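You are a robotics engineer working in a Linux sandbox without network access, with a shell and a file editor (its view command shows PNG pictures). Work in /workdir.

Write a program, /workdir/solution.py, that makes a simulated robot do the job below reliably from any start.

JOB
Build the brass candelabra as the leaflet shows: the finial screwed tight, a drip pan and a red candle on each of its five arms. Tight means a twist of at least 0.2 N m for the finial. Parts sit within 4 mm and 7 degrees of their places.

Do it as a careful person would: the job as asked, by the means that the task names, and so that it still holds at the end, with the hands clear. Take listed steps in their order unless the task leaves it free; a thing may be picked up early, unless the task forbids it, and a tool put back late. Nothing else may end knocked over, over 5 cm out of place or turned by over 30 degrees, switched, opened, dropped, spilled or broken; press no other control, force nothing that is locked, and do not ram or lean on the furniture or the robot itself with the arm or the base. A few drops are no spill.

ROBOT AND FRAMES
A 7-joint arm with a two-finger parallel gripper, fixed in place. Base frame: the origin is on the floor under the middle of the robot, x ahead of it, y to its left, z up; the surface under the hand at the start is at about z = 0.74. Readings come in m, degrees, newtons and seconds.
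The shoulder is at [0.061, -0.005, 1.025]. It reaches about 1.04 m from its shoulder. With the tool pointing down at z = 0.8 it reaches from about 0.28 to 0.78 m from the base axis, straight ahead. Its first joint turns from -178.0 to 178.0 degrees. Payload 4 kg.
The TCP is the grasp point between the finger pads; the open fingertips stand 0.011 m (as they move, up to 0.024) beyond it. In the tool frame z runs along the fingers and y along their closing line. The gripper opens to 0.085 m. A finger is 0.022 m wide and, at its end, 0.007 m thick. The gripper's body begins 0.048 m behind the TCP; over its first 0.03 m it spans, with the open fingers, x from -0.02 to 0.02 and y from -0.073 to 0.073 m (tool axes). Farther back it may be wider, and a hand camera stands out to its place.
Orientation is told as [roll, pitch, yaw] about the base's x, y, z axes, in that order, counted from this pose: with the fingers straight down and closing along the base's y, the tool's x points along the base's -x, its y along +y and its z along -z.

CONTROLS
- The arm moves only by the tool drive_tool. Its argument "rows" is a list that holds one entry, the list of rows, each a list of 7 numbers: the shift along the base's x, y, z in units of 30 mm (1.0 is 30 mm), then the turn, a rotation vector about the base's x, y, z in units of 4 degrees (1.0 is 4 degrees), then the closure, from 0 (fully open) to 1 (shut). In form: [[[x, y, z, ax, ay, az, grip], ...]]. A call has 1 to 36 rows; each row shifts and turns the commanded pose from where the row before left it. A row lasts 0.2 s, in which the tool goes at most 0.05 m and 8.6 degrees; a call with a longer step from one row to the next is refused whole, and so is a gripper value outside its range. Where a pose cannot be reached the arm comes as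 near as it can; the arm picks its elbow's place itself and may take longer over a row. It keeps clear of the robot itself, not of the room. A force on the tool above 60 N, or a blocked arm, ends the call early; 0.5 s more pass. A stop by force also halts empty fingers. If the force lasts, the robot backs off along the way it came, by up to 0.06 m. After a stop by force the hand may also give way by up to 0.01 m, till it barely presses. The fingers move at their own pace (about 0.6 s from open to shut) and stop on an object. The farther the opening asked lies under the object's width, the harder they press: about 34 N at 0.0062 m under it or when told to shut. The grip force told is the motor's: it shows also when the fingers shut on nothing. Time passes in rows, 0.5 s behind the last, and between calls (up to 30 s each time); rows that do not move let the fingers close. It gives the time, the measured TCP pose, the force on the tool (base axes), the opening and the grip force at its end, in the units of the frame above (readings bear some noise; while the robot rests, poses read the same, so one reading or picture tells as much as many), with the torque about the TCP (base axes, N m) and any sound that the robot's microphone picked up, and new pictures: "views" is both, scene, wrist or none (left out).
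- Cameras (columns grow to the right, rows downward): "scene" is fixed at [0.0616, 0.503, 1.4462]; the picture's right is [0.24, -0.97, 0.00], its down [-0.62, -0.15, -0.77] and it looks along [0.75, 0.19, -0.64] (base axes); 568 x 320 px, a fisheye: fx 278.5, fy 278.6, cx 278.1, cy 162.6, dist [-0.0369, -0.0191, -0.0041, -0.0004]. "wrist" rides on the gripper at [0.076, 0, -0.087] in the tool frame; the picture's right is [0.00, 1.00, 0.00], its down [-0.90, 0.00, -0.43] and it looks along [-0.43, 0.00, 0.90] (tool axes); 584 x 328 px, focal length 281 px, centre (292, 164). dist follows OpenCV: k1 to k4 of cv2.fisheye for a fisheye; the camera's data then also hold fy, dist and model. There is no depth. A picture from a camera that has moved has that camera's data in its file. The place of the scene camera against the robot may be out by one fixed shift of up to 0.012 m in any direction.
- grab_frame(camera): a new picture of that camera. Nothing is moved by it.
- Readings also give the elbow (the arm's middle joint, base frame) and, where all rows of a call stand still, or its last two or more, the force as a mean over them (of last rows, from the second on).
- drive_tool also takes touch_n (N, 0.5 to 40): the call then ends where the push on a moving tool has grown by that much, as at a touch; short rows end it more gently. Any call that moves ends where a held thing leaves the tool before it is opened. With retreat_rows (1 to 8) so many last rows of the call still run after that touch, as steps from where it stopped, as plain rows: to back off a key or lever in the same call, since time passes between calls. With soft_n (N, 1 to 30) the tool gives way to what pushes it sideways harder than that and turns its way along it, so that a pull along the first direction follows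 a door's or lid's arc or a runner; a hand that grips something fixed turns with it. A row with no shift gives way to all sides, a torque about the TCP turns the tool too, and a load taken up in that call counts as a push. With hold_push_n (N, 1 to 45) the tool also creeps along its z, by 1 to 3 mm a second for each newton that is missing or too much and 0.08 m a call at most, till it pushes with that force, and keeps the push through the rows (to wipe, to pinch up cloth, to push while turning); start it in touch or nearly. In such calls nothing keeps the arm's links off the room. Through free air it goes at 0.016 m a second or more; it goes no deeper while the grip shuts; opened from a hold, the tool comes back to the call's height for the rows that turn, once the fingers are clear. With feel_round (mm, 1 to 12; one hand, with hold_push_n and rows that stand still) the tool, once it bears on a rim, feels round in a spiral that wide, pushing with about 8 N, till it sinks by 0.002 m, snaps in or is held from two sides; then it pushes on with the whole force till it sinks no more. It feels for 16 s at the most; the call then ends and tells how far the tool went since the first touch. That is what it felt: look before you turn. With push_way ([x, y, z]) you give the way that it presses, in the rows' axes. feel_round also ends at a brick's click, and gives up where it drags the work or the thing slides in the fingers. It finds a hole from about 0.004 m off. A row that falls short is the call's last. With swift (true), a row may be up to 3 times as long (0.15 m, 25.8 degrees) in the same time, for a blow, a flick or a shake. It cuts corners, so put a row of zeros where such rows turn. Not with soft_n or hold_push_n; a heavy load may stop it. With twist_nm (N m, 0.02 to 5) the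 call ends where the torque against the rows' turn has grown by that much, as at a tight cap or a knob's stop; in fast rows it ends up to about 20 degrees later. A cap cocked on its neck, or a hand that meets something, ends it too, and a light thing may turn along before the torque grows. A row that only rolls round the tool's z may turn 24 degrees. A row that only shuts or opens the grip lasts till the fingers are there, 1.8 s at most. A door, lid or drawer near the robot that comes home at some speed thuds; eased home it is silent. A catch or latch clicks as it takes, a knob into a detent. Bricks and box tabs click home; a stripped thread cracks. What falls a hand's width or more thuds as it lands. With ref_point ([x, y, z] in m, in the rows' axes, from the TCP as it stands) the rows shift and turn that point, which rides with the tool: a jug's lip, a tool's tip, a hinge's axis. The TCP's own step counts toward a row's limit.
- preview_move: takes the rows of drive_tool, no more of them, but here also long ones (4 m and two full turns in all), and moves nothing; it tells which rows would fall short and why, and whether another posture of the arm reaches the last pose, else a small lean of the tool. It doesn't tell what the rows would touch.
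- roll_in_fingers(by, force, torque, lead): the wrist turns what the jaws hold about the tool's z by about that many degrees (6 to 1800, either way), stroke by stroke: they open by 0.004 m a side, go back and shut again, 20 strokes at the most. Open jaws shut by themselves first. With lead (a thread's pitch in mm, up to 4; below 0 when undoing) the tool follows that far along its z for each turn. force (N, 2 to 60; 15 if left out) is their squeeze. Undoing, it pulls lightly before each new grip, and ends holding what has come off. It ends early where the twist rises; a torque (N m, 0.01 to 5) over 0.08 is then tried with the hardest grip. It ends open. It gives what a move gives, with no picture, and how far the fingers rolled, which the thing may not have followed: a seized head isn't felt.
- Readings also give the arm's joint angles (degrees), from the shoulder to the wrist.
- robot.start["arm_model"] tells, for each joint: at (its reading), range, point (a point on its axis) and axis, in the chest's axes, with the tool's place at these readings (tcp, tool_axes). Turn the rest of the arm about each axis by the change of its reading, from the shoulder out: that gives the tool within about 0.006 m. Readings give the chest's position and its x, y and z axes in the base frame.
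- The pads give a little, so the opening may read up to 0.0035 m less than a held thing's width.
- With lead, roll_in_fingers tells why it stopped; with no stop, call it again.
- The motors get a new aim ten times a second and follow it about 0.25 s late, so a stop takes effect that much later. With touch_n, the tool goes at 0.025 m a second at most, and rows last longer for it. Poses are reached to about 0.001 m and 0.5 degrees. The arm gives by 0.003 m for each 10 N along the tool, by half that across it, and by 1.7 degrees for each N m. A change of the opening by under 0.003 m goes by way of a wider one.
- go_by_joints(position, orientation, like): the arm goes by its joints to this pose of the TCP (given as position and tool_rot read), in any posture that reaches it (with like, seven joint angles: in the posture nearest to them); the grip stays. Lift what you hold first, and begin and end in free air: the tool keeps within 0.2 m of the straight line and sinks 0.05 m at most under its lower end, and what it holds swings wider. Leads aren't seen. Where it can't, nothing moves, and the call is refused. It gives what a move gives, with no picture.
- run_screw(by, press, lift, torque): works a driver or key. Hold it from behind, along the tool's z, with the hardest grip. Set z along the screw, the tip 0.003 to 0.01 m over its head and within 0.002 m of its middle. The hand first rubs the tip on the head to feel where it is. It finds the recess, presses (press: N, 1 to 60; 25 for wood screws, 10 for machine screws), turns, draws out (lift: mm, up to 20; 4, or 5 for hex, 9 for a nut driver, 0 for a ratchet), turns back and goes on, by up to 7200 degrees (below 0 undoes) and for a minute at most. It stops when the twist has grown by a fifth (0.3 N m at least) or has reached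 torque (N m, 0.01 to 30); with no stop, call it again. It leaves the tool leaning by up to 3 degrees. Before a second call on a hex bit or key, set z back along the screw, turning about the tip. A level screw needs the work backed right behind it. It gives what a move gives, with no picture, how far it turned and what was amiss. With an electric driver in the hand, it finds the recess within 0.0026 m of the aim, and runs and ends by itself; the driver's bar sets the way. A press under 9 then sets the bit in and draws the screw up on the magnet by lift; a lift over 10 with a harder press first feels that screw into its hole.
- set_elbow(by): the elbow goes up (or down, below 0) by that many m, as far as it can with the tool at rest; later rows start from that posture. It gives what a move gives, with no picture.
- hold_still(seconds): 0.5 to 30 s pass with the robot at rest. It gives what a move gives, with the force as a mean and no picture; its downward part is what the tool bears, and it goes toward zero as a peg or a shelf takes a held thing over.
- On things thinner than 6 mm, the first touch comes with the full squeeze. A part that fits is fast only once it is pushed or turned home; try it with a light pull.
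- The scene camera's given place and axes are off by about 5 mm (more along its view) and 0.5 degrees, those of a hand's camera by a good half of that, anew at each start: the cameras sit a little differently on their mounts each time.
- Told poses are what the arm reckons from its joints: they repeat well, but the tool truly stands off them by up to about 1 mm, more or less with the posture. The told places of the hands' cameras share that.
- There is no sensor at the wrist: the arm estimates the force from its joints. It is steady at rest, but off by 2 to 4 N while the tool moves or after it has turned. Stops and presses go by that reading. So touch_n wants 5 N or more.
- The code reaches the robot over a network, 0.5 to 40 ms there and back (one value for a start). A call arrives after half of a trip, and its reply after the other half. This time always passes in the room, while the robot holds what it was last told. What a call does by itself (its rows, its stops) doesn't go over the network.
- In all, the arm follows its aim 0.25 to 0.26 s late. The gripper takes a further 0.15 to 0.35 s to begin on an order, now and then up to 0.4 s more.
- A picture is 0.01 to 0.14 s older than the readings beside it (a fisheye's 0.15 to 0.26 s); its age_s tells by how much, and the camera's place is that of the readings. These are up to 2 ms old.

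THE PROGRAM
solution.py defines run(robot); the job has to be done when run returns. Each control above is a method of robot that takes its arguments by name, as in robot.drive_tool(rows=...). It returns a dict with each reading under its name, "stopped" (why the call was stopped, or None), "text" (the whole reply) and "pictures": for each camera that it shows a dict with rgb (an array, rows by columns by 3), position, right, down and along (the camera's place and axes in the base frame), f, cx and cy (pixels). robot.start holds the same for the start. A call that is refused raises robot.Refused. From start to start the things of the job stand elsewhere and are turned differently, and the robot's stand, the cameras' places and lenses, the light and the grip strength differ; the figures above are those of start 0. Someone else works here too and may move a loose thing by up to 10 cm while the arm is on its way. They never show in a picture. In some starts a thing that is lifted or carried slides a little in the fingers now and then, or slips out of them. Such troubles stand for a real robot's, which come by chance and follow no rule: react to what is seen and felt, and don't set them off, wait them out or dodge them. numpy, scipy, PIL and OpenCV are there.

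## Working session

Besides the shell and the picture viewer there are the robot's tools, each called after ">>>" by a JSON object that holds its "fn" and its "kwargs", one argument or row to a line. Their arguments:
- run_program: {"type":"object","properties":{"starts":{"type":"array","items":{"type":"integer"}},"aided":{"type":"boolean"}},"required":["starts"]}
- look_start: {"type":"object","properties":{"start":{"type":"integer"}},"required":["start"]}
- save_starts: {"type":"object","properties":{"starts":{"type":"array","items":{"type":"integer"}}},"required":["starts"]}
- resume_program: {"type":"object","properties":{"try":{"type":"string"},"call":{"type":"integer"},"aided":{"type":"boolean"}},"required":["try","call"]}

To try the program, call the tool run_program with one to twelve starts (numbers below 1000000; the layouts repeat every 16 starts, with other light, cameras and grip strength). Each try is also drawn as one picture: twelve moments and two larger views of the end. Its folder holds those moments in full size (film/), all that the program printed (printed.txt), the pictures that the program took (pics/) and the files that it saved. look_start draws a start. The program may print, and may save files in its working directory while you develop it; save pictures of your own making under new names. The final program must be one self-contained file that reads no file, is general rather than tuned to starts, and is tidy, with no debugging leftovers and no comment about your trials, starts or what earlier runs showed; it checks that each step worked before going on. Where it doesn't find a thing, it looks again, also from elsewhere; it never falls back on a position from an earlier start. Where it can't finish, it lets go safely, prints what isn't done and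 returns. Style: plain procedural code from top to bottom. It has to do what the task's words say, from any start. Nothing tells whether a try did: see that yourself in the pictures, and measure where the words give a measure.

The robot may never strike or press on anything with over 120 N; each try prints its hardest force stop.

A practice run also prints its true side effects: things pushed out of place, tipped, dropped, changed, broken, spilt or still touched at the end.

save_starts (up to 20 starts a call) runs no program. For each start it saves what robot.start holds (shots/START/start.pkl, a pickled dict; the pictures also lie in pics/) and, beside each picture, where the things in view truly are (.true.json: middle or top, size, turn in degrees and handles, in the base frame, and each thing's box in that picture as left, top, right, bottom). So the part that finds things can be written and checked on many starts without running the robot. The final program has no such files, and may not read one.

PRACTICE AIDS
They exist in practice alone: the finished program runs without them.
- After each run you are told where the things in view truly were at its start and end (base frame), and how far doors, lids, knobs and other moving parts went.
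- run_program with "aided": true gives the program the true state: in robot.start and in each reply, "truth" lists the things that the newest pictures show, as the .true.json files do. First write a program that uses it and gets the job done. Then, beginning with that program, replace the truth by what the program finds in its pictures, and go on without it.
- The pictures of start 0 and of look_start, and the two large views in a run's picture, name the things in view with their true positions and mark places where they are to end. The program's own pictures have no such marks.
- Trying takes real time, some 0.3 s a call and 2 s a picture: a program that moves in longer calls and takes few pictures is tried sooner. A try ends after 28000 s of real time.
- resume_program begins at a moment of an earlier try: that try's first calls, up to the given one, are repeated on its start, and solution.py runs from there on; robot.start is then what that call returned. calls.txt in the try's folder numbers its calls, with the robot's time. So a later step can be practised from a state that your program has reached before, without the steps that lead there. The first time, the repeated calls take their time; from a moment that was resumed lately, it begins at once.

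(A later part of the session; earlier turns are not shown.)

```bash
cd /workdir && cat src/p4_move.py; cat src/z_debug.py
```

```text
# ---------------------------------------------------------------- moving

UPPER_ARM, FOREARM, HAND_LENGTH = 0.4208, 0.3143, 0.31
WIDEST = 0.085


class Trouble(Exception):
    """A step did not go as it should; it may be tried again."""


def hand(heading, lean=0.0):
    """The tool's axes with its camera side towards heading and the fingers leaning that way."""
    return spin(heading - 180, lean) @ TOOL_DOWN


def facing(R):
    return heading_of(R[:, 1]) + 90


def bearing(p):
    return heading_of(p - W["shoulder"])


def joints_for(p, R, flipped=False):
    """Joint angles for a pose, with the elbow up and the wrist bent down or flipped; None if out of reach."""
    wrist = p - HAND_LENGTH * R[:, 2] - W["shoulder"]
    cosine = (wrist @ wrist - UPPER_ARM ** 2 - FOREARM ** 2) / (2 * UPPER_ARM * FOREARM)
    if abs(cosine) >= 1:
        return None
    elbow = math.acos(cosine)
    lift = math.atan2(gap(wrist, (0, 0)), wrist[2])
    lift -= math.atan2(FOREARM * math.sin(elbow), UPPER_ARM + FOREARM * cosine)
    M = spin(heading_of(wrist), math.degrees(lift + elbow)).T @ R
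    swivel, twist = heading_of(M[:, 2]), heading_of(M[2] * [-1, 1, 1])
    bend = angle_between(M[:, 2], UP) * (-1 if flipped else 1)
    return np.array([heading_of(wrist), math.degrees(lift), 0, math.degrees(elbow),
                     wrapped(180 * flipped - swivel), bend, wrapped(180 * flipped + 180 - twist)])


def ease(p, R, flipped=False):
    """How many degrees the joints keep from awkward angles at a pose; below 0 it should not be used."""
    q = joints_for(p, R, flipped)
    if q is None:
        return -90
    return min(q[3] - 20, 140 - q[3], (150 if flipped else 115) - abs(q[4]), abs(q[5]) - 14, 111 - abs(q[5]),
               160 - abs(q[6]))


def note(reply):
    """Takes in the readings of a reply; a held part rides with the tool, unless it has left it."""
    W["reply"], W["p"], W["opening"] = reply, np.array(reply["position"]), reply["grip_width"]
    W["R"] = Rotation.from_euler("xyz", reply["tool_rot"], degrees=True).as_matrix() @ TOOL_DOWN
    for part in parts(state="held"):
        part["R"], part["t"] = W["R"] @ part["hold"][0], W["p"] + W["R"] @ part["hold"][1]
        if W["closure"] == 1 and (W["opening"] < 0.003 or "left the tool" in (reply["stopped"] or "")):
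            forget(part)
            W["aim"] = W["p"], W["R"]
            raise Trouble(f"the {part['kind']} slipped out of the fingers")
    return reply


def forget(part):
    """Gives up knowing where a part is, so that it is searched for."""
    W["parts"] = others(part)
    W["dropped"].add(part["kind"])
    W["stale"] = True


def drive(poses, **options):
    """Sends the tool through poses that lie a row apart; tells whether it got to the last."""
    rows, (p, R) = [], W["aim"]
    for next_p, next_R in poses:
        turn = Rotation.from_matrix(next_R @ R.T).as_rotvec(degrees=True)
        rows.append([float(x) for x in (*(next_p - p) / 0.03, *turn / 4, W["closure"])])
        p, R = next_p, next_R
    for start in range(0, len(rows), 36):
        stopped = note(W["robot"].drive_tool(rows=[rows[start:start + 36]], **options))["stopped"]
        if stopped:
            break
    if not stopped and np.linalg.norm(W["p"] - p) > 0.002:
        note(W["robot"].hold_still(seconds=0.6))
    miss, twist = W["p"] - p, Rotation.from_matrix(W["R"] @ R.T).as_rotvec()
    arrived = not stopped and np.linalg.norm(miss) < 0.0035 and np.linalg.norm(twist) < 0.04
    if arrived:
        W["aim"] = p + 0.3 * miss, turned(0.3 * twist) @ R
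    elif stopped and "row's line" in stopped:
        W["aim"] = min(between(W["aim"], (p, R), 0.0002), key=lambda pose: np.linalg.norm(pose[0] - W["p"]))
    else:
        W["aim"] = W["p"], W["R"]
    return arrived


def between(start, end, step=0.04, turn=7.0):
    """Poses a row apart on the straight way from start to end."""
    (p, R), (end_p, end_R) = start, end
    twist = Rotation.from_matrix(end_R @ R.T).as_rotvec()
    count = math.ceil(max(np.linalg.norm(end_p - p) / step, math.degrees(np.linalg.norm(twist)) / turn, 1))
    return [(p + (end_p - p) * s, turned(twist * s) @ R) for s in np.arange(1, count + 1) / count]


def go(p, R=None, step=0.04, **options):
    return drive(between(W["aim"], (p, W["aim"][1] if R is None else R), step), **options)


def rise(by, step=0.04):
    return go(W["aim"][0] + UP * by, step=step)


def set_opening(width):
    W["closure"] = float(np.clip(1 - width / WIDEST, 0, 1))
    drive([W["aim"]] * 3)


def feel_to(p, R=None, step=0.02, pushes=(9, 13, 16, 16, 16)):
    """Moves on gently until p or a touch, and returns how far short it stays.

    The force reading wavers, so a stop only counts when a firmer push gets no farther.
    """
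    way = unit(p - W["p"])
    for push in pushes:
        before = W["p"]
        go(p, R, step, touch_n=push)
        if not W["reply"]["stopped"] or push == pushes[-1] and (W["p"] - before) @ way < 0.0015:
            break
    return (p - W["p"]) @ way


def settle(p, R):
    """Comes down to a pose until it is met closely, since very small moves are not followed."""
    for _ in range(5):
        drive(between(W["aim"], (p + UP * 0.004, R)) + [(p, R)] * 2)
        if gap(W["p"], p) < 0.0003:
            break


def look():
    """A new view from the wrist camera."""
    note(W["robot"].drive_tool(rows=[[[0] * 6 + [W["closure"]]]], views="wrist"))
    return make_view(W["reply"]["pictures"]["wrist"], W["p"], W["R"], W["opening"])


def hand_skin(opening):
    """Points all over the hand, its cameras and the wrist, in the tool's axes."""
    y, z = opening / 2, fingertip(opening)
    finger = [block((-0.011, y, z - 0.038), (0.011, y + 0.008, z)),
              block((-0.014, y, z - 0.04), (0.014, y + 0.016, z - 0.026)),
              block((-0.02, y, -0.05), (0.02, min(y + 0.04, 0.074), z - 0.038)),
              block((-0.021, 0, -0.09), (0.021, 0.064 + 0.11 * opening, -0.048))]
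    around = np.array([spin(a)[:, 0] for a in range(0, 360, 10)])
    wrist = [around * (0.04 if back < 0.19 else 0.048) - UP * back for back in np.arange(0.092, 0.33, 0.008)]
    fittings = [block((0.04, -0.021, -0.124), (0.103, 0.021, -0.072)),
                block((-0.057, -0.019, -0.122), (-0.03, 0.019, -0.08)),
                block((0.02, -0.05, -0.18), (0.082, 0.05, -0.143))]
    return np.vstack(finger + [points * [1, -1, 1] for points in finger] + wrist + fittings)


def heights(things):
    """The top of these parts and of the clutter, over each cell of the map."""
    top = W["table"] + np.where(W["clutter"] > 0, W["clutter"], -1)
    for part in things:
        points = body(part)
        np.maximum.at(top, cell_of(points), points[:, 2])
    return np.float32(top)


def margins(things):
    """Height maps of these parts and the clutter, widened by growing margins."""
    top = heights(things)
    return [(margin, cv2.dilate(top, disc(margin)) + 0.002) for margin in (0.004, 0.008, 0.012, 0.018)]


def room_for(points, maps):
    """The widest margin that these points keep, also on their way up."""
    cells = cell_of(points)
    return max([0] + [margin for margin, top in maps if (points[:, 2] > top[cells]).all()])


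def room_below(top, level):
    """The distance from each cell to the nearest thing that is higher than level."""
    return cv2.distanceTransform(np.uint8(top <= W["table"] + level), cv2.DIST_L2, 5) * MAP_STEP


def travel(p, R, opening=None, flipped=None):
    """Goes up, over all that stands in the way, and down to a pose."""
    if opening is not None:
        W["closure"] = float(np.clip(1 - opening / WIDEST, 0, 1))
    if flipped is not None and flipped != W["flipped"]:
        flip_wrist(flipped)
    start, start_R = W["aim"]
    cloud = np.vstack([hand_skin(WIDEST)[::3]] + [(body(q) - W["p"]) @ W["R"] for q in parts(state="held")])
    top = cv2.dilate(heights([q for q in parts() if q["state"] != "held"]), disc(0.036))
    top = np.maximum(top, W["table"] + 0.1)
    swing = wrapped(facing(R) - bearing(p)) - wrapped(facing(start_R) - bearing(start))
    swing += wrapped(bearing(p) - bearing(start))
    tilt = Rotation.from_matrix((spin(swing) @ start_R).T @ R).as_rotvec()
    count = math.ceil(max(gap(p, start) / 0.04, abs(swing) / 6.5, math.degrees(np.linalg.norm(tilt)) / 4, 1))
    steps = np.linspace(0, 1, count + 1)
    way = [(start + (p - start) * s, spin(swing * s) @ start_R @ turned(tilt * s)) for s in steps]
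    need = np.array([(top[cell_of(cloud @ B.T + q)] - cloud @ B[2]).max() + 0.018 for q, B in way])
    need = np.maximum(need, [q[2] for q, _ in way])
    level = np.minimum(np.maximum.accumulate(need), np.maximum.accumulate(need[::-1])[::-1])
    way = [W["aim"]] + [(np.r_[q[:2], z], B) for (q, B), z in zip(way, level)]
    poses = [pose for a, b in zip(way, way[1:]) for pose in between(a, b, 0.045, 8.2)]
    arrived, like = drive(poses), joints_for(*way[-1], W["flipped"])
    if arrived and like is not None:
        lift_elbow(W["shoulder"][2] + UPPER_ARM * math.cos(math.radians(like[1])))
    if not arrived or like is not None and abs(like - W["reply"]["joint angles"]).max() > 70:
        regain(*way[-1])
    if not go(p, R) and np.linalg.norm(W["p"] - p) > 0.006:
        raise Trouble("the way down was blocked")


def lift_elbow(height):
    """Brings the elbow back up if it has drifted to the side."""
    lack = height - W["reply"]["elbow"][2]
    if lack > 0.025:
        try:
            note(W["robot"].set_elbow(by=float(lack)))
        except W["robot"].Refused:
            return
        W["aim"] = W["p"], W["R"]


def by_joints(p, R, flipped):
    """Goes to a pose in the planned posture; tells whether the robot found a way."""
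    like = joints_for(p, R, flipped)
    if like is None:
        return False
    angles = Rotation.from_matrix(R @ TOOL_DOWN).as_euler("xyz", degrees=True)
    try:
        note(W["robot"].go_by_joints(position=p.tolist(), orientation=angles.tolist(), like=like.tolist()))
    except W["robot"].Refused:
        return False
    W["aim"], W["flipped"] = (W["p"], W["R"]), W["reply"]["joint angles"][5] < 0
    return W["flipped"] == flipped


def regain(p, R):
    """Brings the arm back into its planned posture, well above everything, and then to the pose."""
    if W["reply"]["stopped"]:
        raise Trouble("the way was blocked")
    flipped, high = W["flipped"], max(p[2], 1.06)
    while joints_for(np.r_[p[:2], high], R, flipped) is None and high > p[2]:
        high -= 0.01
    go(np.r_[W["p"][:2], max(high, W["p"][2])])
    by_joints(np.r_[p[:2], high], R, flipped)
    go(p, R)


def flip_wrist(flipped):
    """Changes between the two postures of the wrist, high over the near edge of the table."""
    for heading, reach, height in ((48, 0.53, 0.06), (60, 0.56, 0.1), (40, 0.5, 0.12), (75, 0.55, 0.06)):
        spot = W["shoulder"] + spin(75)[:, 0] * reach + UP * height
        travel(spot, hand(heading, 46 if W["flipped"] else 30))
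        if any(by_joints(spot, hand(heading, lean), flipped) for lean in ((46, 56) if flipped else (30, 20, 10))):
            return
    raise Trouble("the wrist cannot be turned over")


def viewpoint(target, heading, lean, distance):
    """The pose from which the camera has the target in the middle of its picture."""
    R = hand(heading, lean)
    return target - R @ (W["lens"] + distance * W["sight"]), R

# ---- development wrappers
import pickle, time, functools, traceback, os
np.set_printoptions(precision=1, suppress=True, linewidth=200)
LOG = open('log.txt', 'w'); D = dict(n=0, depth=0, t0=time.time(), stack=[], picks={}, drop=None)
TN = dict(foot='foot', thick='thick', hub='socket hub', cover='cover', slim='slim', finial='finial', pan='pan', candle='dinner candle', arm='candelabra arm')
CENTRE = dict(foot=(0,0,.097), thick=(0,0,.0275), hub=(0,0,.011), cover=(0,0,.0055), slim=(0,0,.0225), finial=(0,0,.021), pan=(0,0,.0053), candle=(0,0,.055), arm=(.0575,0,-.006))
def log(*a):
    print(f"{W['reply']['time_s']:6.1f}" if 'reply' in W else '', ' ' * D['depth'], *a, file=LOG, flush=True)
def vs_truth(p):
    c = p['t'] + p['R'] @ CENTRE[p['kind']]
    T = [t for t in D.get('truth') or [] if TN[p['kind']] in t['name']]
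    if not T: return 'no truth'
    t = min(T, key=lambda t: np.linalg.norm(c - t['centre']))
    return f"err {(c - t['centre']) * 1000} tilt {angle_between(p['R'][:, 2], UP):.1f}/{t['tilt']} yaw {heading_of(p['R'][:, 0]):.1f}/{t['yaw']}"
def brief(x):
    if isinstance(x, dict): return x.get('kind', 'view')
    if isinstance(x, np.ndarray): return str(x * 1000) if x.ndim == 1 else f'h{facing(x):.0f}/l{angle_between(x[:, 2], -UP):.0f}' if x.shape == (3, 3) else 'cloud'
    if isinstance(x, (list, tuple)): return '[' + ','.join(brief(y) for y in x[:6]) + ']'
    return f'{x:.4g}' if isinstance(x, float) else str(x)
def traced(name, after=None, enter=True):
    f = globals()[name]
    def g(*a, **k):
        if enter: log('>', name, *[brief(x) for x in a])
        D['depth'] += 1; D['stack'].append(name)
        try: r = f(*a, **k)
        except Trouble as e:
            if not getattr(e, 'told', 0): log('!!', name, e, 'w', W['opening'], 'shut', D.get('shut'))
            e.told = 1; raise
        finally: D['depth'] -= 1; D['stack'].pop()
        if after: log('<', name, after(r, *a))
        return r
    globals()[name] = g
_note = note
def note(r):
    if r is not W.get('reply'):
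        D['calls'] = D.get('calls', 0) + 1
        extra = [l for l in r['text'].split('\n') if any(w in l for w in ('heard', 'stopped', 'went since', 'rolled', 'short'))]
        W['reply'] = r
        if extra: log('   #', D['calls'] - 1, ' | '.join(extra)[:200], 'F', r['force'], 'w', r['grip_width'])
    return _note(r)
_look = look
def look():
    v = _look(); D['n'] += 1; D['truth'] = W['reply'].get('truth'); name = f"{D['n']:03d}_{'_'.join(D['stack'][-2:])}"
    slim = lambda p: {k: x for k, x in p.items() if k != 'views'}
    keep = {k: x for k, x in W.items() if k not in ('robot', 'parts', 'skins', 'reply', 'clutter', 'bare', 'p', 'R', 'opening')}
    import zlib
    pickle.dump(dict(pic=W['reply']['pictures']['wrist'], p=W['p'], R=W['R'], w=W['opening'], truth=D['truth'], parts=[slim(p) for p in parts()], W=keep, call=D['calls'] - 1,
                     maps=zlib.compress(pickle.dumps((W['clutter'], W['bare'])))), open(name + '.pkl', 'wb'))
    log('look', name, 'call', D['calls'] - 1, 'q', np.array(W['reply']['joint angles']).round().astype(int)); return v
err = lambda p: f"miss {(W['p'] - p) * 1000} F {W['reply']['force']}"
for n in ('pick', 'pick_arm', 'put_down', 'stack', 'screw_on', 'plug_in', 'onto_cup', 'clear_sweep', 'regain', 'flip_wrist', 'level_arm', 'pick_oddly', 'turn_hub',
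          'plug_in_by_cup', 'fetch_fallen_arm', 'look_round', 'leave'): traced(n)
traced('survey', lambda r: f"fix {W['fix'][:3] * 1000} {np.degrees(W['fix'][3:]) * 10} table {W['table']:.4f} missing {missing()} fallen {brief(parts(state='fallen'))}")
traced('study_candelabra', lambda r: ' '.join(f"{a.get('share', 0):.2f} {vs_truth(a)};" for a in parts('arm', 'mounted')))
traced('check_work', lambda r: r)
traced('plan_arms', lambda r: f"{W['final heading']:.0f} {brief(r)}", False)
traced('travel', None); traced('show', None, False)
traced('inspect', lambda r, *a: f"{r} " + (f"{W['parts'][-1]['kind']} {W['parts'][-1]['state']} {W['parts'][-1]['t'] * 1000} {vs_truth(W['parts'][-1])}" if r else ''))
traced('find_tumbled', lambda r, *a: f"{r['kind']} merit {r['merit']:.2f} {vs_truth(r)}", False)
traced('plan_odd_grip', lambda r, *a: brief(r), False)
traced('plan_push', lambda r, *a: brief(r), False)
traced('plan_socket', lambda r, *a: brief(r), False)
traced('free_place', lambda r, *a: brief(r), False)
traced('confirm', lambda r, p, *a: f"{p['share']:.2f} {vs_truth(p)}", False)
_set_opening = set_opening
def set_opening(width):
    _set_opening(width)
    if width == 0 and 'close_on' in D['stack']: D['shut'] = W['opening']
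traced('close_on', lambda r, p, q, *a: f"w {W['opening']} {err(q)}", False)
traced('study_hold', lambda r, p, v: f"{p['share']:.2f} {vs_truth(p)} hold {p['hold'][1] * 1000} w {W['opening']}" + (f" sag {sag_of(p):.0f}" if p['kind'] == 'arm' else ''), False)
traced('find_rod', lambda r, v: f"{the('foot')['t'] * 1000} {agreement(the('foot'), v[0]):.2f} {vs_truth(the('foot'))}", False)
traced('find_hub', lambda r, v: f"{the('hub')['share']:.2f} off rod {(the('hub')['t'] - the('foot')['t']) * 1000} {vs_truth(the('hub'))}", False)
traced('find_cup', lambda r, a, v: f"{a['share']:.2f} cup {cup_point(a, CUP_RIM) * 1000} {vs_truth(a)}", False)
traced('see_peg', lambda r, a, h: f"depth {r[2] * 1000:.1f} share {a['share']:.2f} {vs_truth(a)}", False)
traced('sits', lambda r, p, vs, give: f"{r} {p['kind']} {[round(float(agreement(p, v)), 2) for v in vs]} {vs_truth(p)}", False)
traced('verify', None, False)
_lift_elbow = lift_elbow
def lift_elbow(h):
    q = W['reply']['joint angles']; r = W['reply']; _lift_elbow(h)
    if W['reply'] is not r: log('elbow', np.round(q), '->', np.round(W['reply']['joint angles']), W['reply']['text'][:80].replace('\n', ' '))
traced('roll', lambda r, *a: f"{r[:60]} z {W['p'][2] * 1000:.1f}", False)
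traced('enter', lambda r, p, *a: f"{r} {err(p)}", False)
traced('settle', lambda r, p, *a: err(p), False)
traced('feel_to', lambda r, p, *a: err(p), False)
_watch = watch
def watch(view):
    gone = [(p['kind'], p['t']) for p in parts() if p['state'] in ('loose', 'fallen') and is_gone(p, view)]
    if gone: log('GONE', gone)
    _watch(view)
# staged drops, to practise the recovery: (kind, which pick of that kind, rows after the grip)
STAGED = {}
_close_on = close_on
def close_on(part, *a):
    _close_on(part, *a)
    D['picks'][part['kind']] = n = D['picks'].get(part['kind'], 0) + 1
    D['drop'] = next((rows for kind, k, rows in D['plan'] if kind == part['kind'] and k == n), None)
_drive = drive
def drive(poses, **options):
    if D['drop'] is not None and parts(state='held'):
        if len(poses) < D['drop']:
            D['drop'] -= len(poses)
        else:
            k, D['drop'] = D['drop'], None
            _drive(poses[:max(k, 1)], **options); log('STAGED DROP', W['p'] * 1000)
            W['robot'].drive_tool(rows=[[[0] * 6 + [max(0, 1 - (W['opening'] + 0.012) / WIDEST)]] * 3 + [[0] * 6 + [1]] * 4]); D['calls'] += 1
            note(W['robot'].hold_still(seconds=0.5))
    return _drive(poses, **options)
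_run = run
def run(robot):
    D['plan'] = STAGED.get(tuple(robot.start['position'][:2]), [])
    log('cwd', os.getcwd(), D['plan'])
    try: _run(robot)
    except Exception:
        log(traceback.format_exc()); print(traceback.format_exc()[-200:])
    log('end; real', round(time.time() - D['t0']), 'cpu', round(time.process_time()), 'MB', __import__('resource').getrusage(0).ru_maxrss // 1024)
    print('mounted', len(parts(state='mounted')), 'tight', W['tight'], 'time', W['reply']['time_s'])
```

```bash
cd /workdir && cat src/p5_survey.py
```

```text
# ---------------------------------------------------------------- the candelabra as it grows

ROD_TOP = 0.194
SEATS = dict(thick=0.036, hub=0.091, cover=0.1245, slim=0.1355, finial=0.1805)  # heights over the table
SOCKET = np.array([0.0197, 0, 0.022])  # an arm's place in the hub's axes
CUP_RIM, CUP_SEATS = 0.0312, dict(pan=0.0061, candle=0.0112)  # heights in an arm's axes


def cup_point(arm, height):
    return arm["t"] + arm["R"] @ (SHAPES["arm"]["centre"] + UP * height)


def sockets(hub):
    """The axes and origins of arms in the hub's sockets."""
    return [(R, hub["t"] + R @ SOCKET) for R in [hub["R"] @ spin(72 * k) for k in range(5)]]


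def arm_place(hub, heading):
    return min(sockets(hub), key=lambda socket: abs(wrapped(heading_of(socket[0][:, 0]) - heading)))


def bare_arms(kind):
    """The mounted arms that still lack a part of this kind."""
    return [arm for arm in parts("arm", "mounted")
            if all(gap(part["t"], cup_point(arm, 0)) > 0.03 for part in parts(kind, "mounted"))]


def open_places(kind):
    """The axes and origins with which a part of this kind can be mounted now."""
    if kind in CUP_SEATS:
        return [(arm["R"], cup_point(arm, CUP_SEATS[kind])) for arm in bare_arms(kind)]
    if kind == "arm":
        places = [socket for hub in parts("hub", "mounted") for socket in sockets(hub)]
        return [(R, t) for R, t in places if all(gap(t, arm["t"]) > 0.01 for arm in parts("arm", "mounted"))]
    return [(np.eye(3), foot["t"] + UP * SEATS[kind]) for foot in parts("foot", "mounted") if kind in SEATS]


def move_mounted(by, angle=0.0):
    """Takes note that the candelabra has shifted and its hub has turned."""
    centre = the("foot")["t"]
    for part in parts(state="mounted"):
        part["R"], part["t"] = spin(angle) @ part["R"], centre + by + spin(angle) @ (part["t"] - centre)


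def find_rod(views):
    """Takes over the foot's place from the views; searches for it if it has been moved."""
    foot = the("foot")
    views = [view for view in views if match(foot, view, 1.5)["sight"] > 0.6] or views
    seen = refitted(foot, views, FLAT, 5)
    if seen["share"] < 0.4:
        found = candidates("foot", np.eye(3), W["table"], foot["t"], 0.15, views, 3)
        seen = max([seen] + [refitted(dict(foot, t=c["t"]), views) for c in found], key=lambda p: p["share"])
    if seen["share"] < 0.4:
        raise Trouble("the foot is not to be seen")
    W["stale"] |= gap(seen["t"], foot["t"]) > 0.01
    move_mounted(seen["t"] - foot["t"])


def seat_arms():
    for arm in parts("arm", "mounted"):
        R, t = arm_place(the("hub"), heading_of(arm["R"][:, 0]))
        arm.update(R=R @ spin(0, 1.5), t=t)


def find_hub(view):
    hub = the("hub")
    hub.update(refitted(hub, [view], (1, 1, 0.1, 1, 1, 5), 3, pivot=hub["t"] + UP * 0.011))
    seat_arms()


def find_cup(arm, view):
    arm.update(refitted(arm, [view], (0.3, 0.3, 0.05, 0, 0.5, 3), 4))
    if arm["share"] < 0.3:
        W["stale"] = True
        raise Trouble("a cup is not to be seen")


def find_candelabra(views):
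    """Takes over where the foot stands and which way the arms point."""
    find_rod(views)
    centre, arms = the("foot")["t"], parts("arm", "mounted")
    if arms:
        line = np.vstack([np.vstack([ARM_TUBE[5:], middle_of("arm")]) @ arm["R"].T + arm["t"] - centre for arm in arms])
        angles = np.arange(-180, 180, 0.5)
        points = np.array([line @ spin(a).T + centre for a in angles])
        score = sum(sample(view["brass"] * view["clear"], project(view, points)).sum(1) for view in views)
        move_mounted(0, angles[np.argmax(np.convolve(score, np.ones(5), "same") * np.where(abs(angles) > 36, 0.8, 1))])
    for arm in arms:
        near = [view for view in views if match(arm, view, 1.5)["sight"] > 0.6]
        arm.update(refitted(arm, near, (1, 1, 0.5, 1, 2, 3), 3) if near else {})


def study_candelabra():
    """Measures the candelabra from three sides, and returns the views."""
    foot, views = the("foot"), []
    distance = 0.33 if parts("candle", "mounted") else 0.29
    for turn, lean in ((-30, 35), (0, 45), (30, 35)):
        travel(*viewpoint(foot["t"] + UP * 0.125, bearing(foot["t"]) + turn, lean, distance), WIDEST, False)
        views.append(look())
    find_candelabra(views)
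    return views


# ---------------------------------------------------------------- surveying

# the point looked at, and the hand's heading, lean and distance
SURVEY = [((0.48, 0.42), 40, 40, 0.45), ((0.40, 0.33), 40, 25, 0.43), ((0.27, 0.43), -5, 25, 0.36),
          ((0.27, 0.45), 60, 0, 0.38), ((0.22, 0.47), 65, 25, 0.43), ((0.10, 0.70), 80, 38, 0.44),
          ((0.27, 0.43), 125, 25, 0.36)]
WIDER_SURVEY = [((0.55, 0.28), 20, 30, 0.40), ((0.45, 0.55), 45, 40, 0.40), ((0.25, 0.68), 70, 40, 0.40),
                ((0.08, 0.55), 90, 25, 0.42)]


def look_from(places):
    views = []
    for spot, heading, lean, distance in places:
        p, R = viewpoint(np.r_[spot, W["table"]], heading, lean, distance)
        p[2] = max([p[2]] + [body(part)[:, 2].max() + 0.05 for part in parts(state="mounted")])
        travel(p, R, WIDEST, False)
        views.append(look())
    return views


def look_round(spot, count):
    """Close views of a spot from directions that lie well apart."""
    maps, cloud, options, chosen, views = margins(parts())[-1:], hand_skin(WIDEST), [], [], []
    for turn, lean in itertools.product(range(-90, 91, 30), range(0, 61, 12)):
        for distance in (0.24, 0.28, 0.33, 0.4):
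            p, R = viewpoint(spot, bearing(spot) + turn, lean, distance)
            if ease(p, R) > 3 and room_for(cloud @ R.T + p - UP * 0.025, maps):
                options.append((p, R, 150 * distance + abs(turn) / 15))
                break
    for _ in range(count if options else 0):
        chosen.append(max(options, key=lambda o: min(
            [45] + [angle_between(o[1] @ W["sight"], c[1] @ W["sight"]) for c in chosen]) - o[2]))
    for p, R, _ in sorted(chosen, key=lambda option: wrapped(facing(option[1]) - bearing(spot))):
        travel(p, R, WIDEST, False)
        views.append(look())
    return views


def missing():
    return [kind for kind in COUNT if len(parts(kind)) < COUNT[kind]]


def classify(part):
    """Tells of a part that was found in any pose whether it is in its place, stands ready or has fallen."""
    kind, axis, height = part["kind"], part["R"][:, 2], part["t"][2] - W["table"]
    for R, t in open_places(kind):
        if np.linalg.norm(part["t"] - t) < 0.004 and angle_between(axis, R[:, 2]) < 7:
            return dict(part, state="mounted")
    if kind == "arm":
        return dict(part, state="loose") if angle_between(axis, UP) < 8 and abs(height - ARM_REST) < 0.006 else part
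    for rest in (0, CANDLE_REST) if kind == "candle" else (0,):
        if angle_between(axis, UP) < 6 and abs(height - rest) < 0.004:
            return refitted(new_part(kind, np.r_[part["t"][:2], W["table"] + rest]), part["views"])
    return part


def inspect(kinds, spot):
    """Looks closely at a spot, adds the part of one of these kinds that it finds there, and tells whether it did."""
    views = [without(parts(), view) for view in look_round(spot, 4)]
    found = [find_tumbled(kind, middle, views) for kind in kinds
             for middle, _ in heaps(kind, carve(kind, spot, 0.11 if kind == "arm" else 0.06, 0.003, views), 1)]
    best = max(found, key=lambda part: part["merit"], default=None)
    if best is None or best["merit"] < 0.5:
        return False
    part = classify(best)
    if part["kind"] == "hub":
        turn_to_sockets(part, views)
    W["parts"].append(dict(part, views=[]))
    return True


def look_for(part, moved=0.0):
    """Finds out how a part has come to rest that was let go or pushed."""
    W["parts"] = others(part)
    if not inspect([part["kind"]], part["t"] + part["R"] @ middle_of(part["kind"]) + moved):
        forget(part)


def find_fallen(views):
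    """Inspects the places at which the views show brass or wax that belongs to no known part."""
    for waxen in (True, False):
        tried = []
        while len(tried) < 4:
            kinds = [kind for kind in missing() if (kind == "candle") == waxen]
            if not kinds:
                break
            cloud = carve(kinds[0], BENCH, 0.5, 0.005, [without(parts(), view) for view in views])
            spots = [spot for spot, _ in heaps(kinds[0], cloud, 8) if all(gap(spot, t) > 0.03 for t in tried)]
            if not spots:
                break
            tried.append(spots[0])
            inspect(kinds, spots[0])


def find_loose(views, known):
    """Finds the parts that stand as they should. One that was dropped and is in a new place is left to be inspected."""
    W["parts"] = parts(state="mounted")
    found = [p for kind in missing() if kind != "arm" for p in find_standing(kind, BENCH, 0.45, views)]
    if "arm" in missing():
        found += find_racked_arms(BENCH, 0.55, views)
    unmoved = [dict(q, merit=p["merit"]) for p in found for q in known
               if p["kind"] == q["kind"] in W["dropped"] and gap(p["t"], q["t"]) < 0.005]
    adopt([p for p in found if p["kind"] not in W["dropped"]] + unmoved, 0.45)


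def survey():
    """Looks over the table and finds all parts; looks again if one is missing or has moved meanwhile."""
    known = parts(state="loose")
    for _ in range(3):
        views = look_from(SURVEY)
        if not W["calibrated"]:
            calibrate(views)
        if parts("foot", "mounted"):
            find_candelabra(views)
        find_loose(views, known)
        if missing():
            views += look_from(WIDER_SURVEY)
            find_loose(views, known)
        if not any(is_gone(part, view) for part in parts(state="loose") for view in views):
            break
    for hub in parts("hub", "loose"):
        turn_to_sockets(hub, hub["views"])
    if not W["calibrated"]:
        fit(parts(), FLAT, (1.5, 1.5), camera=True)
        note_holders()
    for part in parts():
        part["views"] = []
    map_clutter(views)
    W["calibrated"] |= len(missing()) < 3
    find_fallen(views)
    W["stale"] = False


def watch(view):
    """Notes whether a part that lay about has left its place."""
    W["stale"] |= any(is_gone(part, view) for part in parts(state="loose") + parts(state="fallen"))
```

```bash
cd /workdir && grep -n "screw_on" -A40 runs/017_start18/log.txt | grep -v '> travel\|< show' | sed 's/  */ /g' | cut -c1-330 | head -50; echo; grep -h "< roll" runs/017_*/log.txt | sed 's/  */ /g' | cut -c1-150
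```

```text
410: 887.5 > screw_on finial
412: 891.2 look 093_screw_on_show call 474 q [ 48 36 -27 73 16 75 -12]
413- 891.2 < study_hold 0.79 no truth hold [-0.1 -0.1 27. ] w 0.026
414- 891.2 < find_rod [341.8 552.3 740.2] 0.90 err [-1.2 0.3 0.2] tilt 0.0/0 yaw 128.6/-40.0
415- 898.4 < settle miss [ 0.1 -0. -0. ] F [0.3, 1.1, -0.5]
416- 899.6 < feel_to miss [-0.2 -1. -1.1] F [-0.3, -2.6, -2.7]
417- 899.6 < enter True miss [-0.2 -1. -5.1] F [-0.3, -2.6, -2.7]
418- 958.1 # 482 fingers rolled: 720.0 F [-0.7, 0.0, -0.3] w 0.0392
419-1020.0 # 483 fingers rolled: 720.0 F [-0.3, -0.2, -0.5] w 0.0389
420-1081.5 # 484 fingers rolled: 720.0 F [-0.7, 1.0, -1.6] w 0.0389
421-1112.7 # 485 fingers rolled: 286.0 | stopped: the twist at the wrist rose to the torque asked for F [-0.4, -0.3, -1.9] w 0.0389
422-1112.7 < roll the twist at the wrist rose to the torque asked for z 952.8
423-1141.5 # 486 fingers rolled: -360.0 F [-2.1, -0.4, -1.3] w 0.04
424-1141.5 < roll z 954.0
425-1171.9 # 487 fingers rolled: 344.0 | stopped: the twist at the wrist rose to the torque asked for F [0.1, -0.9, -0.3] w 0.0392
426-1171.9 < roll the twist at the wrist rose to the torque asked for z 952.5
427-1208.8 # 488 fingers rolled: -360.0 F [-1.4, -1.4, -1.5] w 0.0409
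428-1208.8 < roll z 954.0
429-1248.2 # 489 fingers rolled: 313.0 | stopped: the twist at the wrist rose to the torque asked for F [-1.6, -0.7, -1.1] w 0.0409
430-1248.2 < roll the twist at the wrist rose to the torque asked for z 952.7
431-1260.6 # 490 fingers rolled: -1.0 | stopped: the twist at the wrist rose to the torque asked for F [0.5, -0.6, -0.4] w 0.0389
432-1260.6 < roll the twist at the wrist rose to the torque asked for z 953.0
433:1263.8 look 094_screw_on_verify call 493 q [ 58 49 -15 42 10 92 17]
434-1263.8 < sits True finial [0.43] no truth
435-1263.8 > study_candelabra
437-1268.4 look 095_study_candelabra call 496 q [ 91 20 17 94 27 43 -60]
439-1271.9 look 096_study_candelabra call 499 q [ 55 10 -9 119 17 7 -16]
441-1276.0 elbow [ 10. 30. -56. 93. 7. 39. 33.] -> [ 31. 22. -22. 94. -23. 41. 58.] time_s: 1276.0 position: [0.344, 0.4914, 1.036] tool_rot: [0.2, 35.1, -86.9] for
442-1277.4 look 097_study_candelabra call 503 q [ 31 22 -22 94 -23 42 57]
443-1277.4 < find_rod [341.9 552.4 740.2] 0.89 err [-1.1 0.4 0.2] tilt 0.0/0 yaw 128.6/-40.0
444-1277.4 < study_candelabra 0.80 err [-0.4 1.1 0.9] tilt 0.8/0 yaw -112.2/-112.0; 0.76 err [-2.1 0.1 0.9] tilt 0.9/0 yaw -40.5/-40.0; 0.78 err [-47.6 77.4 1.4] tilt 0.6/0 yaw 175.8/-112.0; 0.75 err [-2.5 -0.8 0.9] tilt 0.6/0 yaw 31.5/32.0; 0.75 err [-0.8 -1.9 0.9] tilt 0.4/0 yaw 103.6/104.0;
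445-1277.4 > pick pan [25,20,30]
447-1283.7 look 098_pick_confirm call 506 q [ 79 36 33 112 -13 16 -25]
448-1283.7 < confirm 0.91 err [-1.1 -0.2 0.5] tilt 0.0/0 yaw 0.0/-37.0
449-1286.5 < feel_to miss [ 0. -0.4 0.4] F [-1.8, -0.6, -0.6]
450-1288.7 < close_on w 0.056 miss [ 0. -0.3 0.5] F [-1.6, -0.9, -1.1]
451-1289.8 > onto_cup pan
453-1294.2 look 099_onto_cup_show call 513 q [ 66 38 14 80 -15 39 11]
454-1294.2 < study_hold 0.89 err [-0.8 -0.7 -0.4] tilt 0.3/0 yaw 41.0/5.0 hold [-7.5 -0.1 24. ] w 0.056
455-1294.2 < find_cup 0.80 cup [446.1 617.3 885.7] err [-1.9 -0.7 1. ] tilt 0.7/0 yaw 31.5/32.0
456-1297.4 < settle miss [ 0.1 0.2 -0. ] F [-0.3, -1.1, -0.7]
457-1298.5 < feel_to miss [ 0.2 0.6 -0.2] F [-0.2, 0.5, 0.3]
458-1298.5 < enter True miss [ 0.2 0.6 -6.2] F [-0.2, 0.5, 0.3]
459-1299.8 < feel_to miss [-0.3 0.2 -0. ] F [-1.1, -0.5, -1.6]
460-1302.9 look 100_onto_cup_verify call 520 q [ 65 44 15 65 -15 47 9]
461-1302.9 < sits True pan [0.71] err [-0.7 -0.6 1.9] tilt 0.7/0 yaw 31.5/5.0
462-1302.9 > pick pan [25,20,30]
464-1309.0 look 101_pick_confirm call 523 q [ 23 37 -10 105 -27 21 62]
465-1309.0 < confirm 0.96 err [-1.1 0.6 0.5] tilt 0.0/0 yaw -0.0/-53.0
466-1311.8 < feel_to miss [-0.4 0.3 -0. ] F [2.1, 0.7, -0.2]

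 704.6 < roll the twist at the wrist rose to the torque asked for z 951.0
 721.6 < roll the twist at the wrist rose to the torque asked for z 948.4
1112.7 < roll the twist at the wrist rose to the torque asked for z 952.8
1141.5 < roll z 954.0
1171.9 < roll the twist at the wrist rose to the torque asked for z 952.5
1208.8 < roll z 954.0
1248.2 < roll the twist at the wrist rose to the torque asked for z 952.7
1260.6 < roll the twist at the wrist rose to the torque asked for z 953.0
 809.4 < roll the twist at the wrist rose to the torque asked for z 950.5
 694.7 < roll the twist at the wrist rose to the torque asked for z 950.3
 721.9 < roll the twist at the wrist rose to the torque asked for z 949.3
1145.7 < roll the twist at the wrist rose to the torque asked for z 950.5
 711.7 < roll the twist at the wrist rose to the torque asked for z 947.8
1570.8 < roll the twist at the wrist rose to the torque asked for z 949.2
 692.4 < roll the twist at the wrist rose to the torque asked for z 947.0
```

```bash
cd /workdir && sed -n 385,412p runs/017_start18/log.txt | sed 's/  */ /g' | cut -c1-230; echo; for s in 16 17 19 20 26 28 29 30 31; do echo == $s; grep -A22 "> screw_on" runs/017_start$s/log.txt | grep "study_hold\|rolled\|< roll\|enter\|sits" | sed 's/  */ /g' | cut -c1-130; done; ls runs/017_start18 | head -5; cat runs/017_start18/printed.txt
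```

```text
 847.0 look 088_stack_verify call 443 q [62 35 -1 75 1 55 0]
 847.0 < sits True cover [0.84] err [-1.1 0.2 -0.8] tilt 0.0/0 yaw -48.9/-123.0
 847.0 > pick slim [20,10,30]
 847.0 > travel [237.2 461.4 859.6] h-2/l30 0.0406 False
 852.9 look 089_pick_confirm call 446 q [ 101 38 21 101 25 43 -105]
 852.9 < confirm 0.69 err [-0.6 0.2 0.7] tilt 0.0/0 yaw -0.0/-75.0
 855.7 < feel_to miss [ 0. -0.3 0.2] F [-1.5, 1.2, 1.5]
 857.2 < close_on w 0.0241 miss [ 0. -0.2 0.3] F [-1.3, 1.7, 1.4]
 858.4 > stack slim
 858.4 > travel [297. 464.1 998.9] h63/l30 None False
 863.0 look 090_stack_show call 453 q [ 39 17 -30 107 19 30 -17]
 863.0 < study_hold 0.80 err [ 0.1 -0.5 0.5] tilt 0.1/0 yaw 65.0/-3.0 hold [-14.3 -0.1 43.3] w 0.0241
 863.0 < find_rod [342.1 552. 740.2] 0.76 err [-0.9 0. 0.2] tilt 0.0/0 yaw 128.6/-40.0
 870.4 < settle miss [0.1 0.5 0.2] F [-0.9, -0.5, -0.3]
 871.9 < feel_to miss [ 0.4 -0.2 -0.3] F [2.5, 1.7, -1.9]
 871.9 < enter True miss [ 0.4 -0.2 -8.3] F [2.5, 1.7, -1.9]
 874.4 < feel_to miss [0.4 0.8 1.7] F [2.0, 0.8, 1.9]
 877.9 look 091_stack_verify call 464 q [ 46 28 -26 92 23 35 -18]
 877.9 < sits True slim [0.62] err [ 0.1 0. -0.8] tilt 0.0/0 yaw 64.8/-4.0
 877.9 > pick finial [0]
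 877.9 > travel [151. 450.2 842.3] h89/l0 0.0414 False
 881.9 look 092_pick_confirm call 467 q [ 59 38 -30 100 25 49 -12]
 881.9 < confirm 0.73 err [-0.5 -0.3 1.2] tilt 0.0/0 yaw -0.0/163.0
 884.6 < feel_to miss [-0.1 -0.7 -0.2] F [-1.4, 0.3, 0.7]
 886.3 < close_on w 0.026 miss [ 0. -0.7 -0.1] F [-0.7, 0.3, 0.4]
 887.5 > screw_on finial
 887.5 > travel [300.9 471.3 981.2] h63/l0 None False
 891.2 look 093_screw_on_show call 474 q [ 48 36 -27 73 16 75 -12]

== 16
 497.9 < study_hold 0.70 no truth hold [-1. -0.2 27.6] w 0.0265
 511.8 < enter True miss [-0.9 -1.6 -5.4] F [-0.2, 0.2, -1.7]
 560.7 # 297 fingers rolled: 720.0 F [0.4, 0.0, -2.4] w 0.04
 619.7 # 298 fingers rolled: 710.0 F [-0.7, 0.5, -1.9] w 0.04
 678.5 # 299 fingers rolled: 720.0 F [0.5, -0.4, -0.5] w 0.0393
 704.6 # 300 fingers rolled: 143.0 | stopped: the twist at the wrist rose to the torque asked for F [-2.3, -1.0, -2.0] w 0.0387
 704.6 < roll the twist at the wrist rose to the torque asked for z 951.0
 707.7 < sits True finial [0.72] no truth
== 17
 518.3 < study_hold 0.68 no truth hold [-0.1 -0. 27.2] w 0.0267
 525.8 < enter True miss [-0.1 -0.2 -3.1] F [0.2, -0.3, 2.3]
 585.5 # 301 fingers rolled: 720.0 F [0.9, 1.0, 0.0] w 0.0403
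 644.3 # 302 fingers rolled: 720.0 F [0.1, -1.7, -0.4] w 0.04
 703.4 # 303 fingers rolled: 720.0 F [0.1, -0.5, -1.8] w 0.04
 721.6 # 304 fingers rolled: 127.0 | stopped: the twist at the wrist rose to the torque asked for F [-0.3, 1.0, -1.2] w 0.04
 721.6 < roll the twist at the wrist rose to the torque asked for z 948.4
 724.7 < sits True finial [0.44] no truth
== 19
 584.5 < study_hold 0.74 no truth hold [-0.9 -0.1 27.5] w 0.0269
 593.0 < enter True miss [-0.3 -0.9 -4.3] F [0.5, 1.4, -2.4]
 642.0 # 335 fingers rolled: 720.0 F [-2.5, 1.0, -2.5] w 0.0409
 710.6 # 336 fingers rolled: 720.0 F [-1.5, 0.3, -0.6] w 0.0403
 770.6 # 337 fingers rolled: 720.0 F [-1.4, 1.5, -1.4] w 0.04
 809.4 # 338 fingers rolled: 227.0 | stopped: the twist at the wrist rose to the torque asked for F [0.8, 0.5, -1.3] w 0.0395
 809.4 < roll the twist at the wrist rose to the torque asked for z 950.5
 812.6 < sits True finial [0.39] no truth
== 20
 473.8 < study_hold 0.75 no truth hold [-0.5 0.2 26.8] w 0.0267
 485.0 < enter True miss [-0.1 -1.1 -5.7] F [0.6, 2.0, -1.1]
 544.5 # 284 fingers rolled: 720.0 F [-1.6, 2.4, -2.2] w 0.0409
 603.4 # 285 fingers rolled: 720.0 F [-0.7, 2.7, -1.3] w 0.0403
 664.0 # 286 fingers rolled: 720.0 F [1.8, 2.0, -2.3] w 0.0403
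 694.7 # 287 fingers rolled: 249.0 | stopped: the twist at the wrist rose to the torque asked for F [0.8, 2.6, -1.7] w 0.0397
 694.7 < roll the twist at the wrist rose to the torque asked for z 950.3
 698.2 < sits True finial [0.62] no truth
== 26
 512.5 < study_hold 0.81 no truth hold [-1.3 0.1 26.7] w 0.0261
 518.8 < enter True miss [-0.4 -1. -5.4] F [-0.6, -1.6, -4.0]
 568.0 # 296 fingers rolled: 720.0 F [0.5, -0.1, -0.4] w 0.0399
 636.5 # 297 fingers rolled: 720.0 F [0.6, -0.7, 0.7] w 0.0399
 696.0 # 298 fingers rolled: 720.0 F [1.4, 0.4, -0.3] w 0.0393
 721.9 # 299 fingers rolled: 183.0 | stopped: the twist at the wrist rose to the torque asked for F [0.4, -0.3, -0.7] w 0.0399
 721.9 < roll the twist at the wrist rose to the torque asked for z 949.3
 725.0 < sits True finial [0.54] no truth
== 28
 937.2 < study_hold 0.50 no truth hold [-0.7 0.3 26.6] w 0.0265
 949.7 < enter True miss [-1.1 -1.4 -5.2] F [-2.0, -1.0, -0.4]
1008.3 # 481 fingers rolled: 720.0 F [-0.4, -0.3, -1.9] w 0.0393
1068.5 # 482 fingers rolled: 720.0 F [-0.8, -0.1, -3.2] w 0.0393
1128.8 # 483 fingers rolled: 720.0 F [-1.1, -0.4, -2.3] w 0.0399
1145.7 # 484 fingers rolled: 135.0 | stopped: the twist at the wrist rose to the torque asked for F [-1.3, -0.6, -2.6] w 0.0393
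1145.7 < roll the twist at the wrist rose to the torque asked for z 950.5
1148.8 < sits True finial [0.23] no truth
== 29
 501.9 < study_hold 0.80 no truth hold [-0.8 -0.6 26.9] w 0.0269
 516.1 < enter True miss [-0.5 -1.4 -5.3] F [0.5, -1.0, 0.8]
 574.9 # 292 fingers rolled: 720.0 F [0.8, -1.1, 0.3] w 0.0413
 634.4 # 293 fingers rolled: 720.0 F [-3.0, 0.3, 0.5] w 0.041
 694.1 # 294 fingers rolled: 720.0 F [-0.9, -0.8, -1.1] w 0.041
 711.7 # 295 fingers rolled: 142.0 | stopped: the twist at the wrist rose to the torque asked for F [0.3, -2.1, 0.1] w 0.041
 711.7 < roll the twist at the wrist rose to the torque asked for z 947.8
 714.8 < sits True finial [0.68] no truth
== 30
1363.8 < study_hold 0.61 no truth hold [-1.1 0.2 27. ] w 0.0268
1374.3 < enter True miss [-0.8 -1.5 -5.7] F [1.0, 0.9, 0.6]
1433.5 # 686 fingers rolled: 720.0 F [2.5, 0.6, 0.4] w 0.0408
1493.5 # 687 fingers rolled: 720.0 F [0.1, 0.3, -0.4] w 0.04
1553.8 # 688 fingers rolled: 720.0 F [1.9, 0.5, 0.2] w 0.0387
1570.8 # 689 fingers rolled: 129.0 | stopped: the twist at the wrist rose to the torque asked for F [0.0, -0.4, -1.1] w 0.0387
1570.8 < roll the twist at the wrist rose to the torque asked for z 949.2
1573.8 < sits True finial [0.51] no truth
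== 31
 482.3 < study_hold 0.70 no truth hold [-0.6 0. 26.8] w 0.0261
 497.9 < enter True miss [-0.7 -1.2 -5.6] F [1.4, 0.2, -0.1]
 547.4 # 290 fingers rolled: 720.0 F [0.4, 1.2, 1.9] w 0.0387
 615.9 # 291 fingers rolled: 720.0 F [0.2, -1.3, -1.0] w 0.0387
 675.0 # 292 fingers rolled: 720.0 F [1.1, -0.8, 0.9] w 0.0387
 692.4 # 293 fingers rolled: 120.0 | stopped: the twist at the wrist rose to the torque asked for F [0.1, -2.2, -1.6] w 0.0387
 692.4 < roll the twist at the wrist rose to the torque asked for z 947.0
 695.6 < sits True finial [0.38] no truth
001_survey.pkl
002_survey.pkl
003_survey.pkl
004_survey.pkl
005_survey.pkl
Setback: the arm slipped out of the fingers.
Setback: the cover slipped out of the fingers.
Not done: tightening the finial
mounted 21 tight False time 1571.8
```

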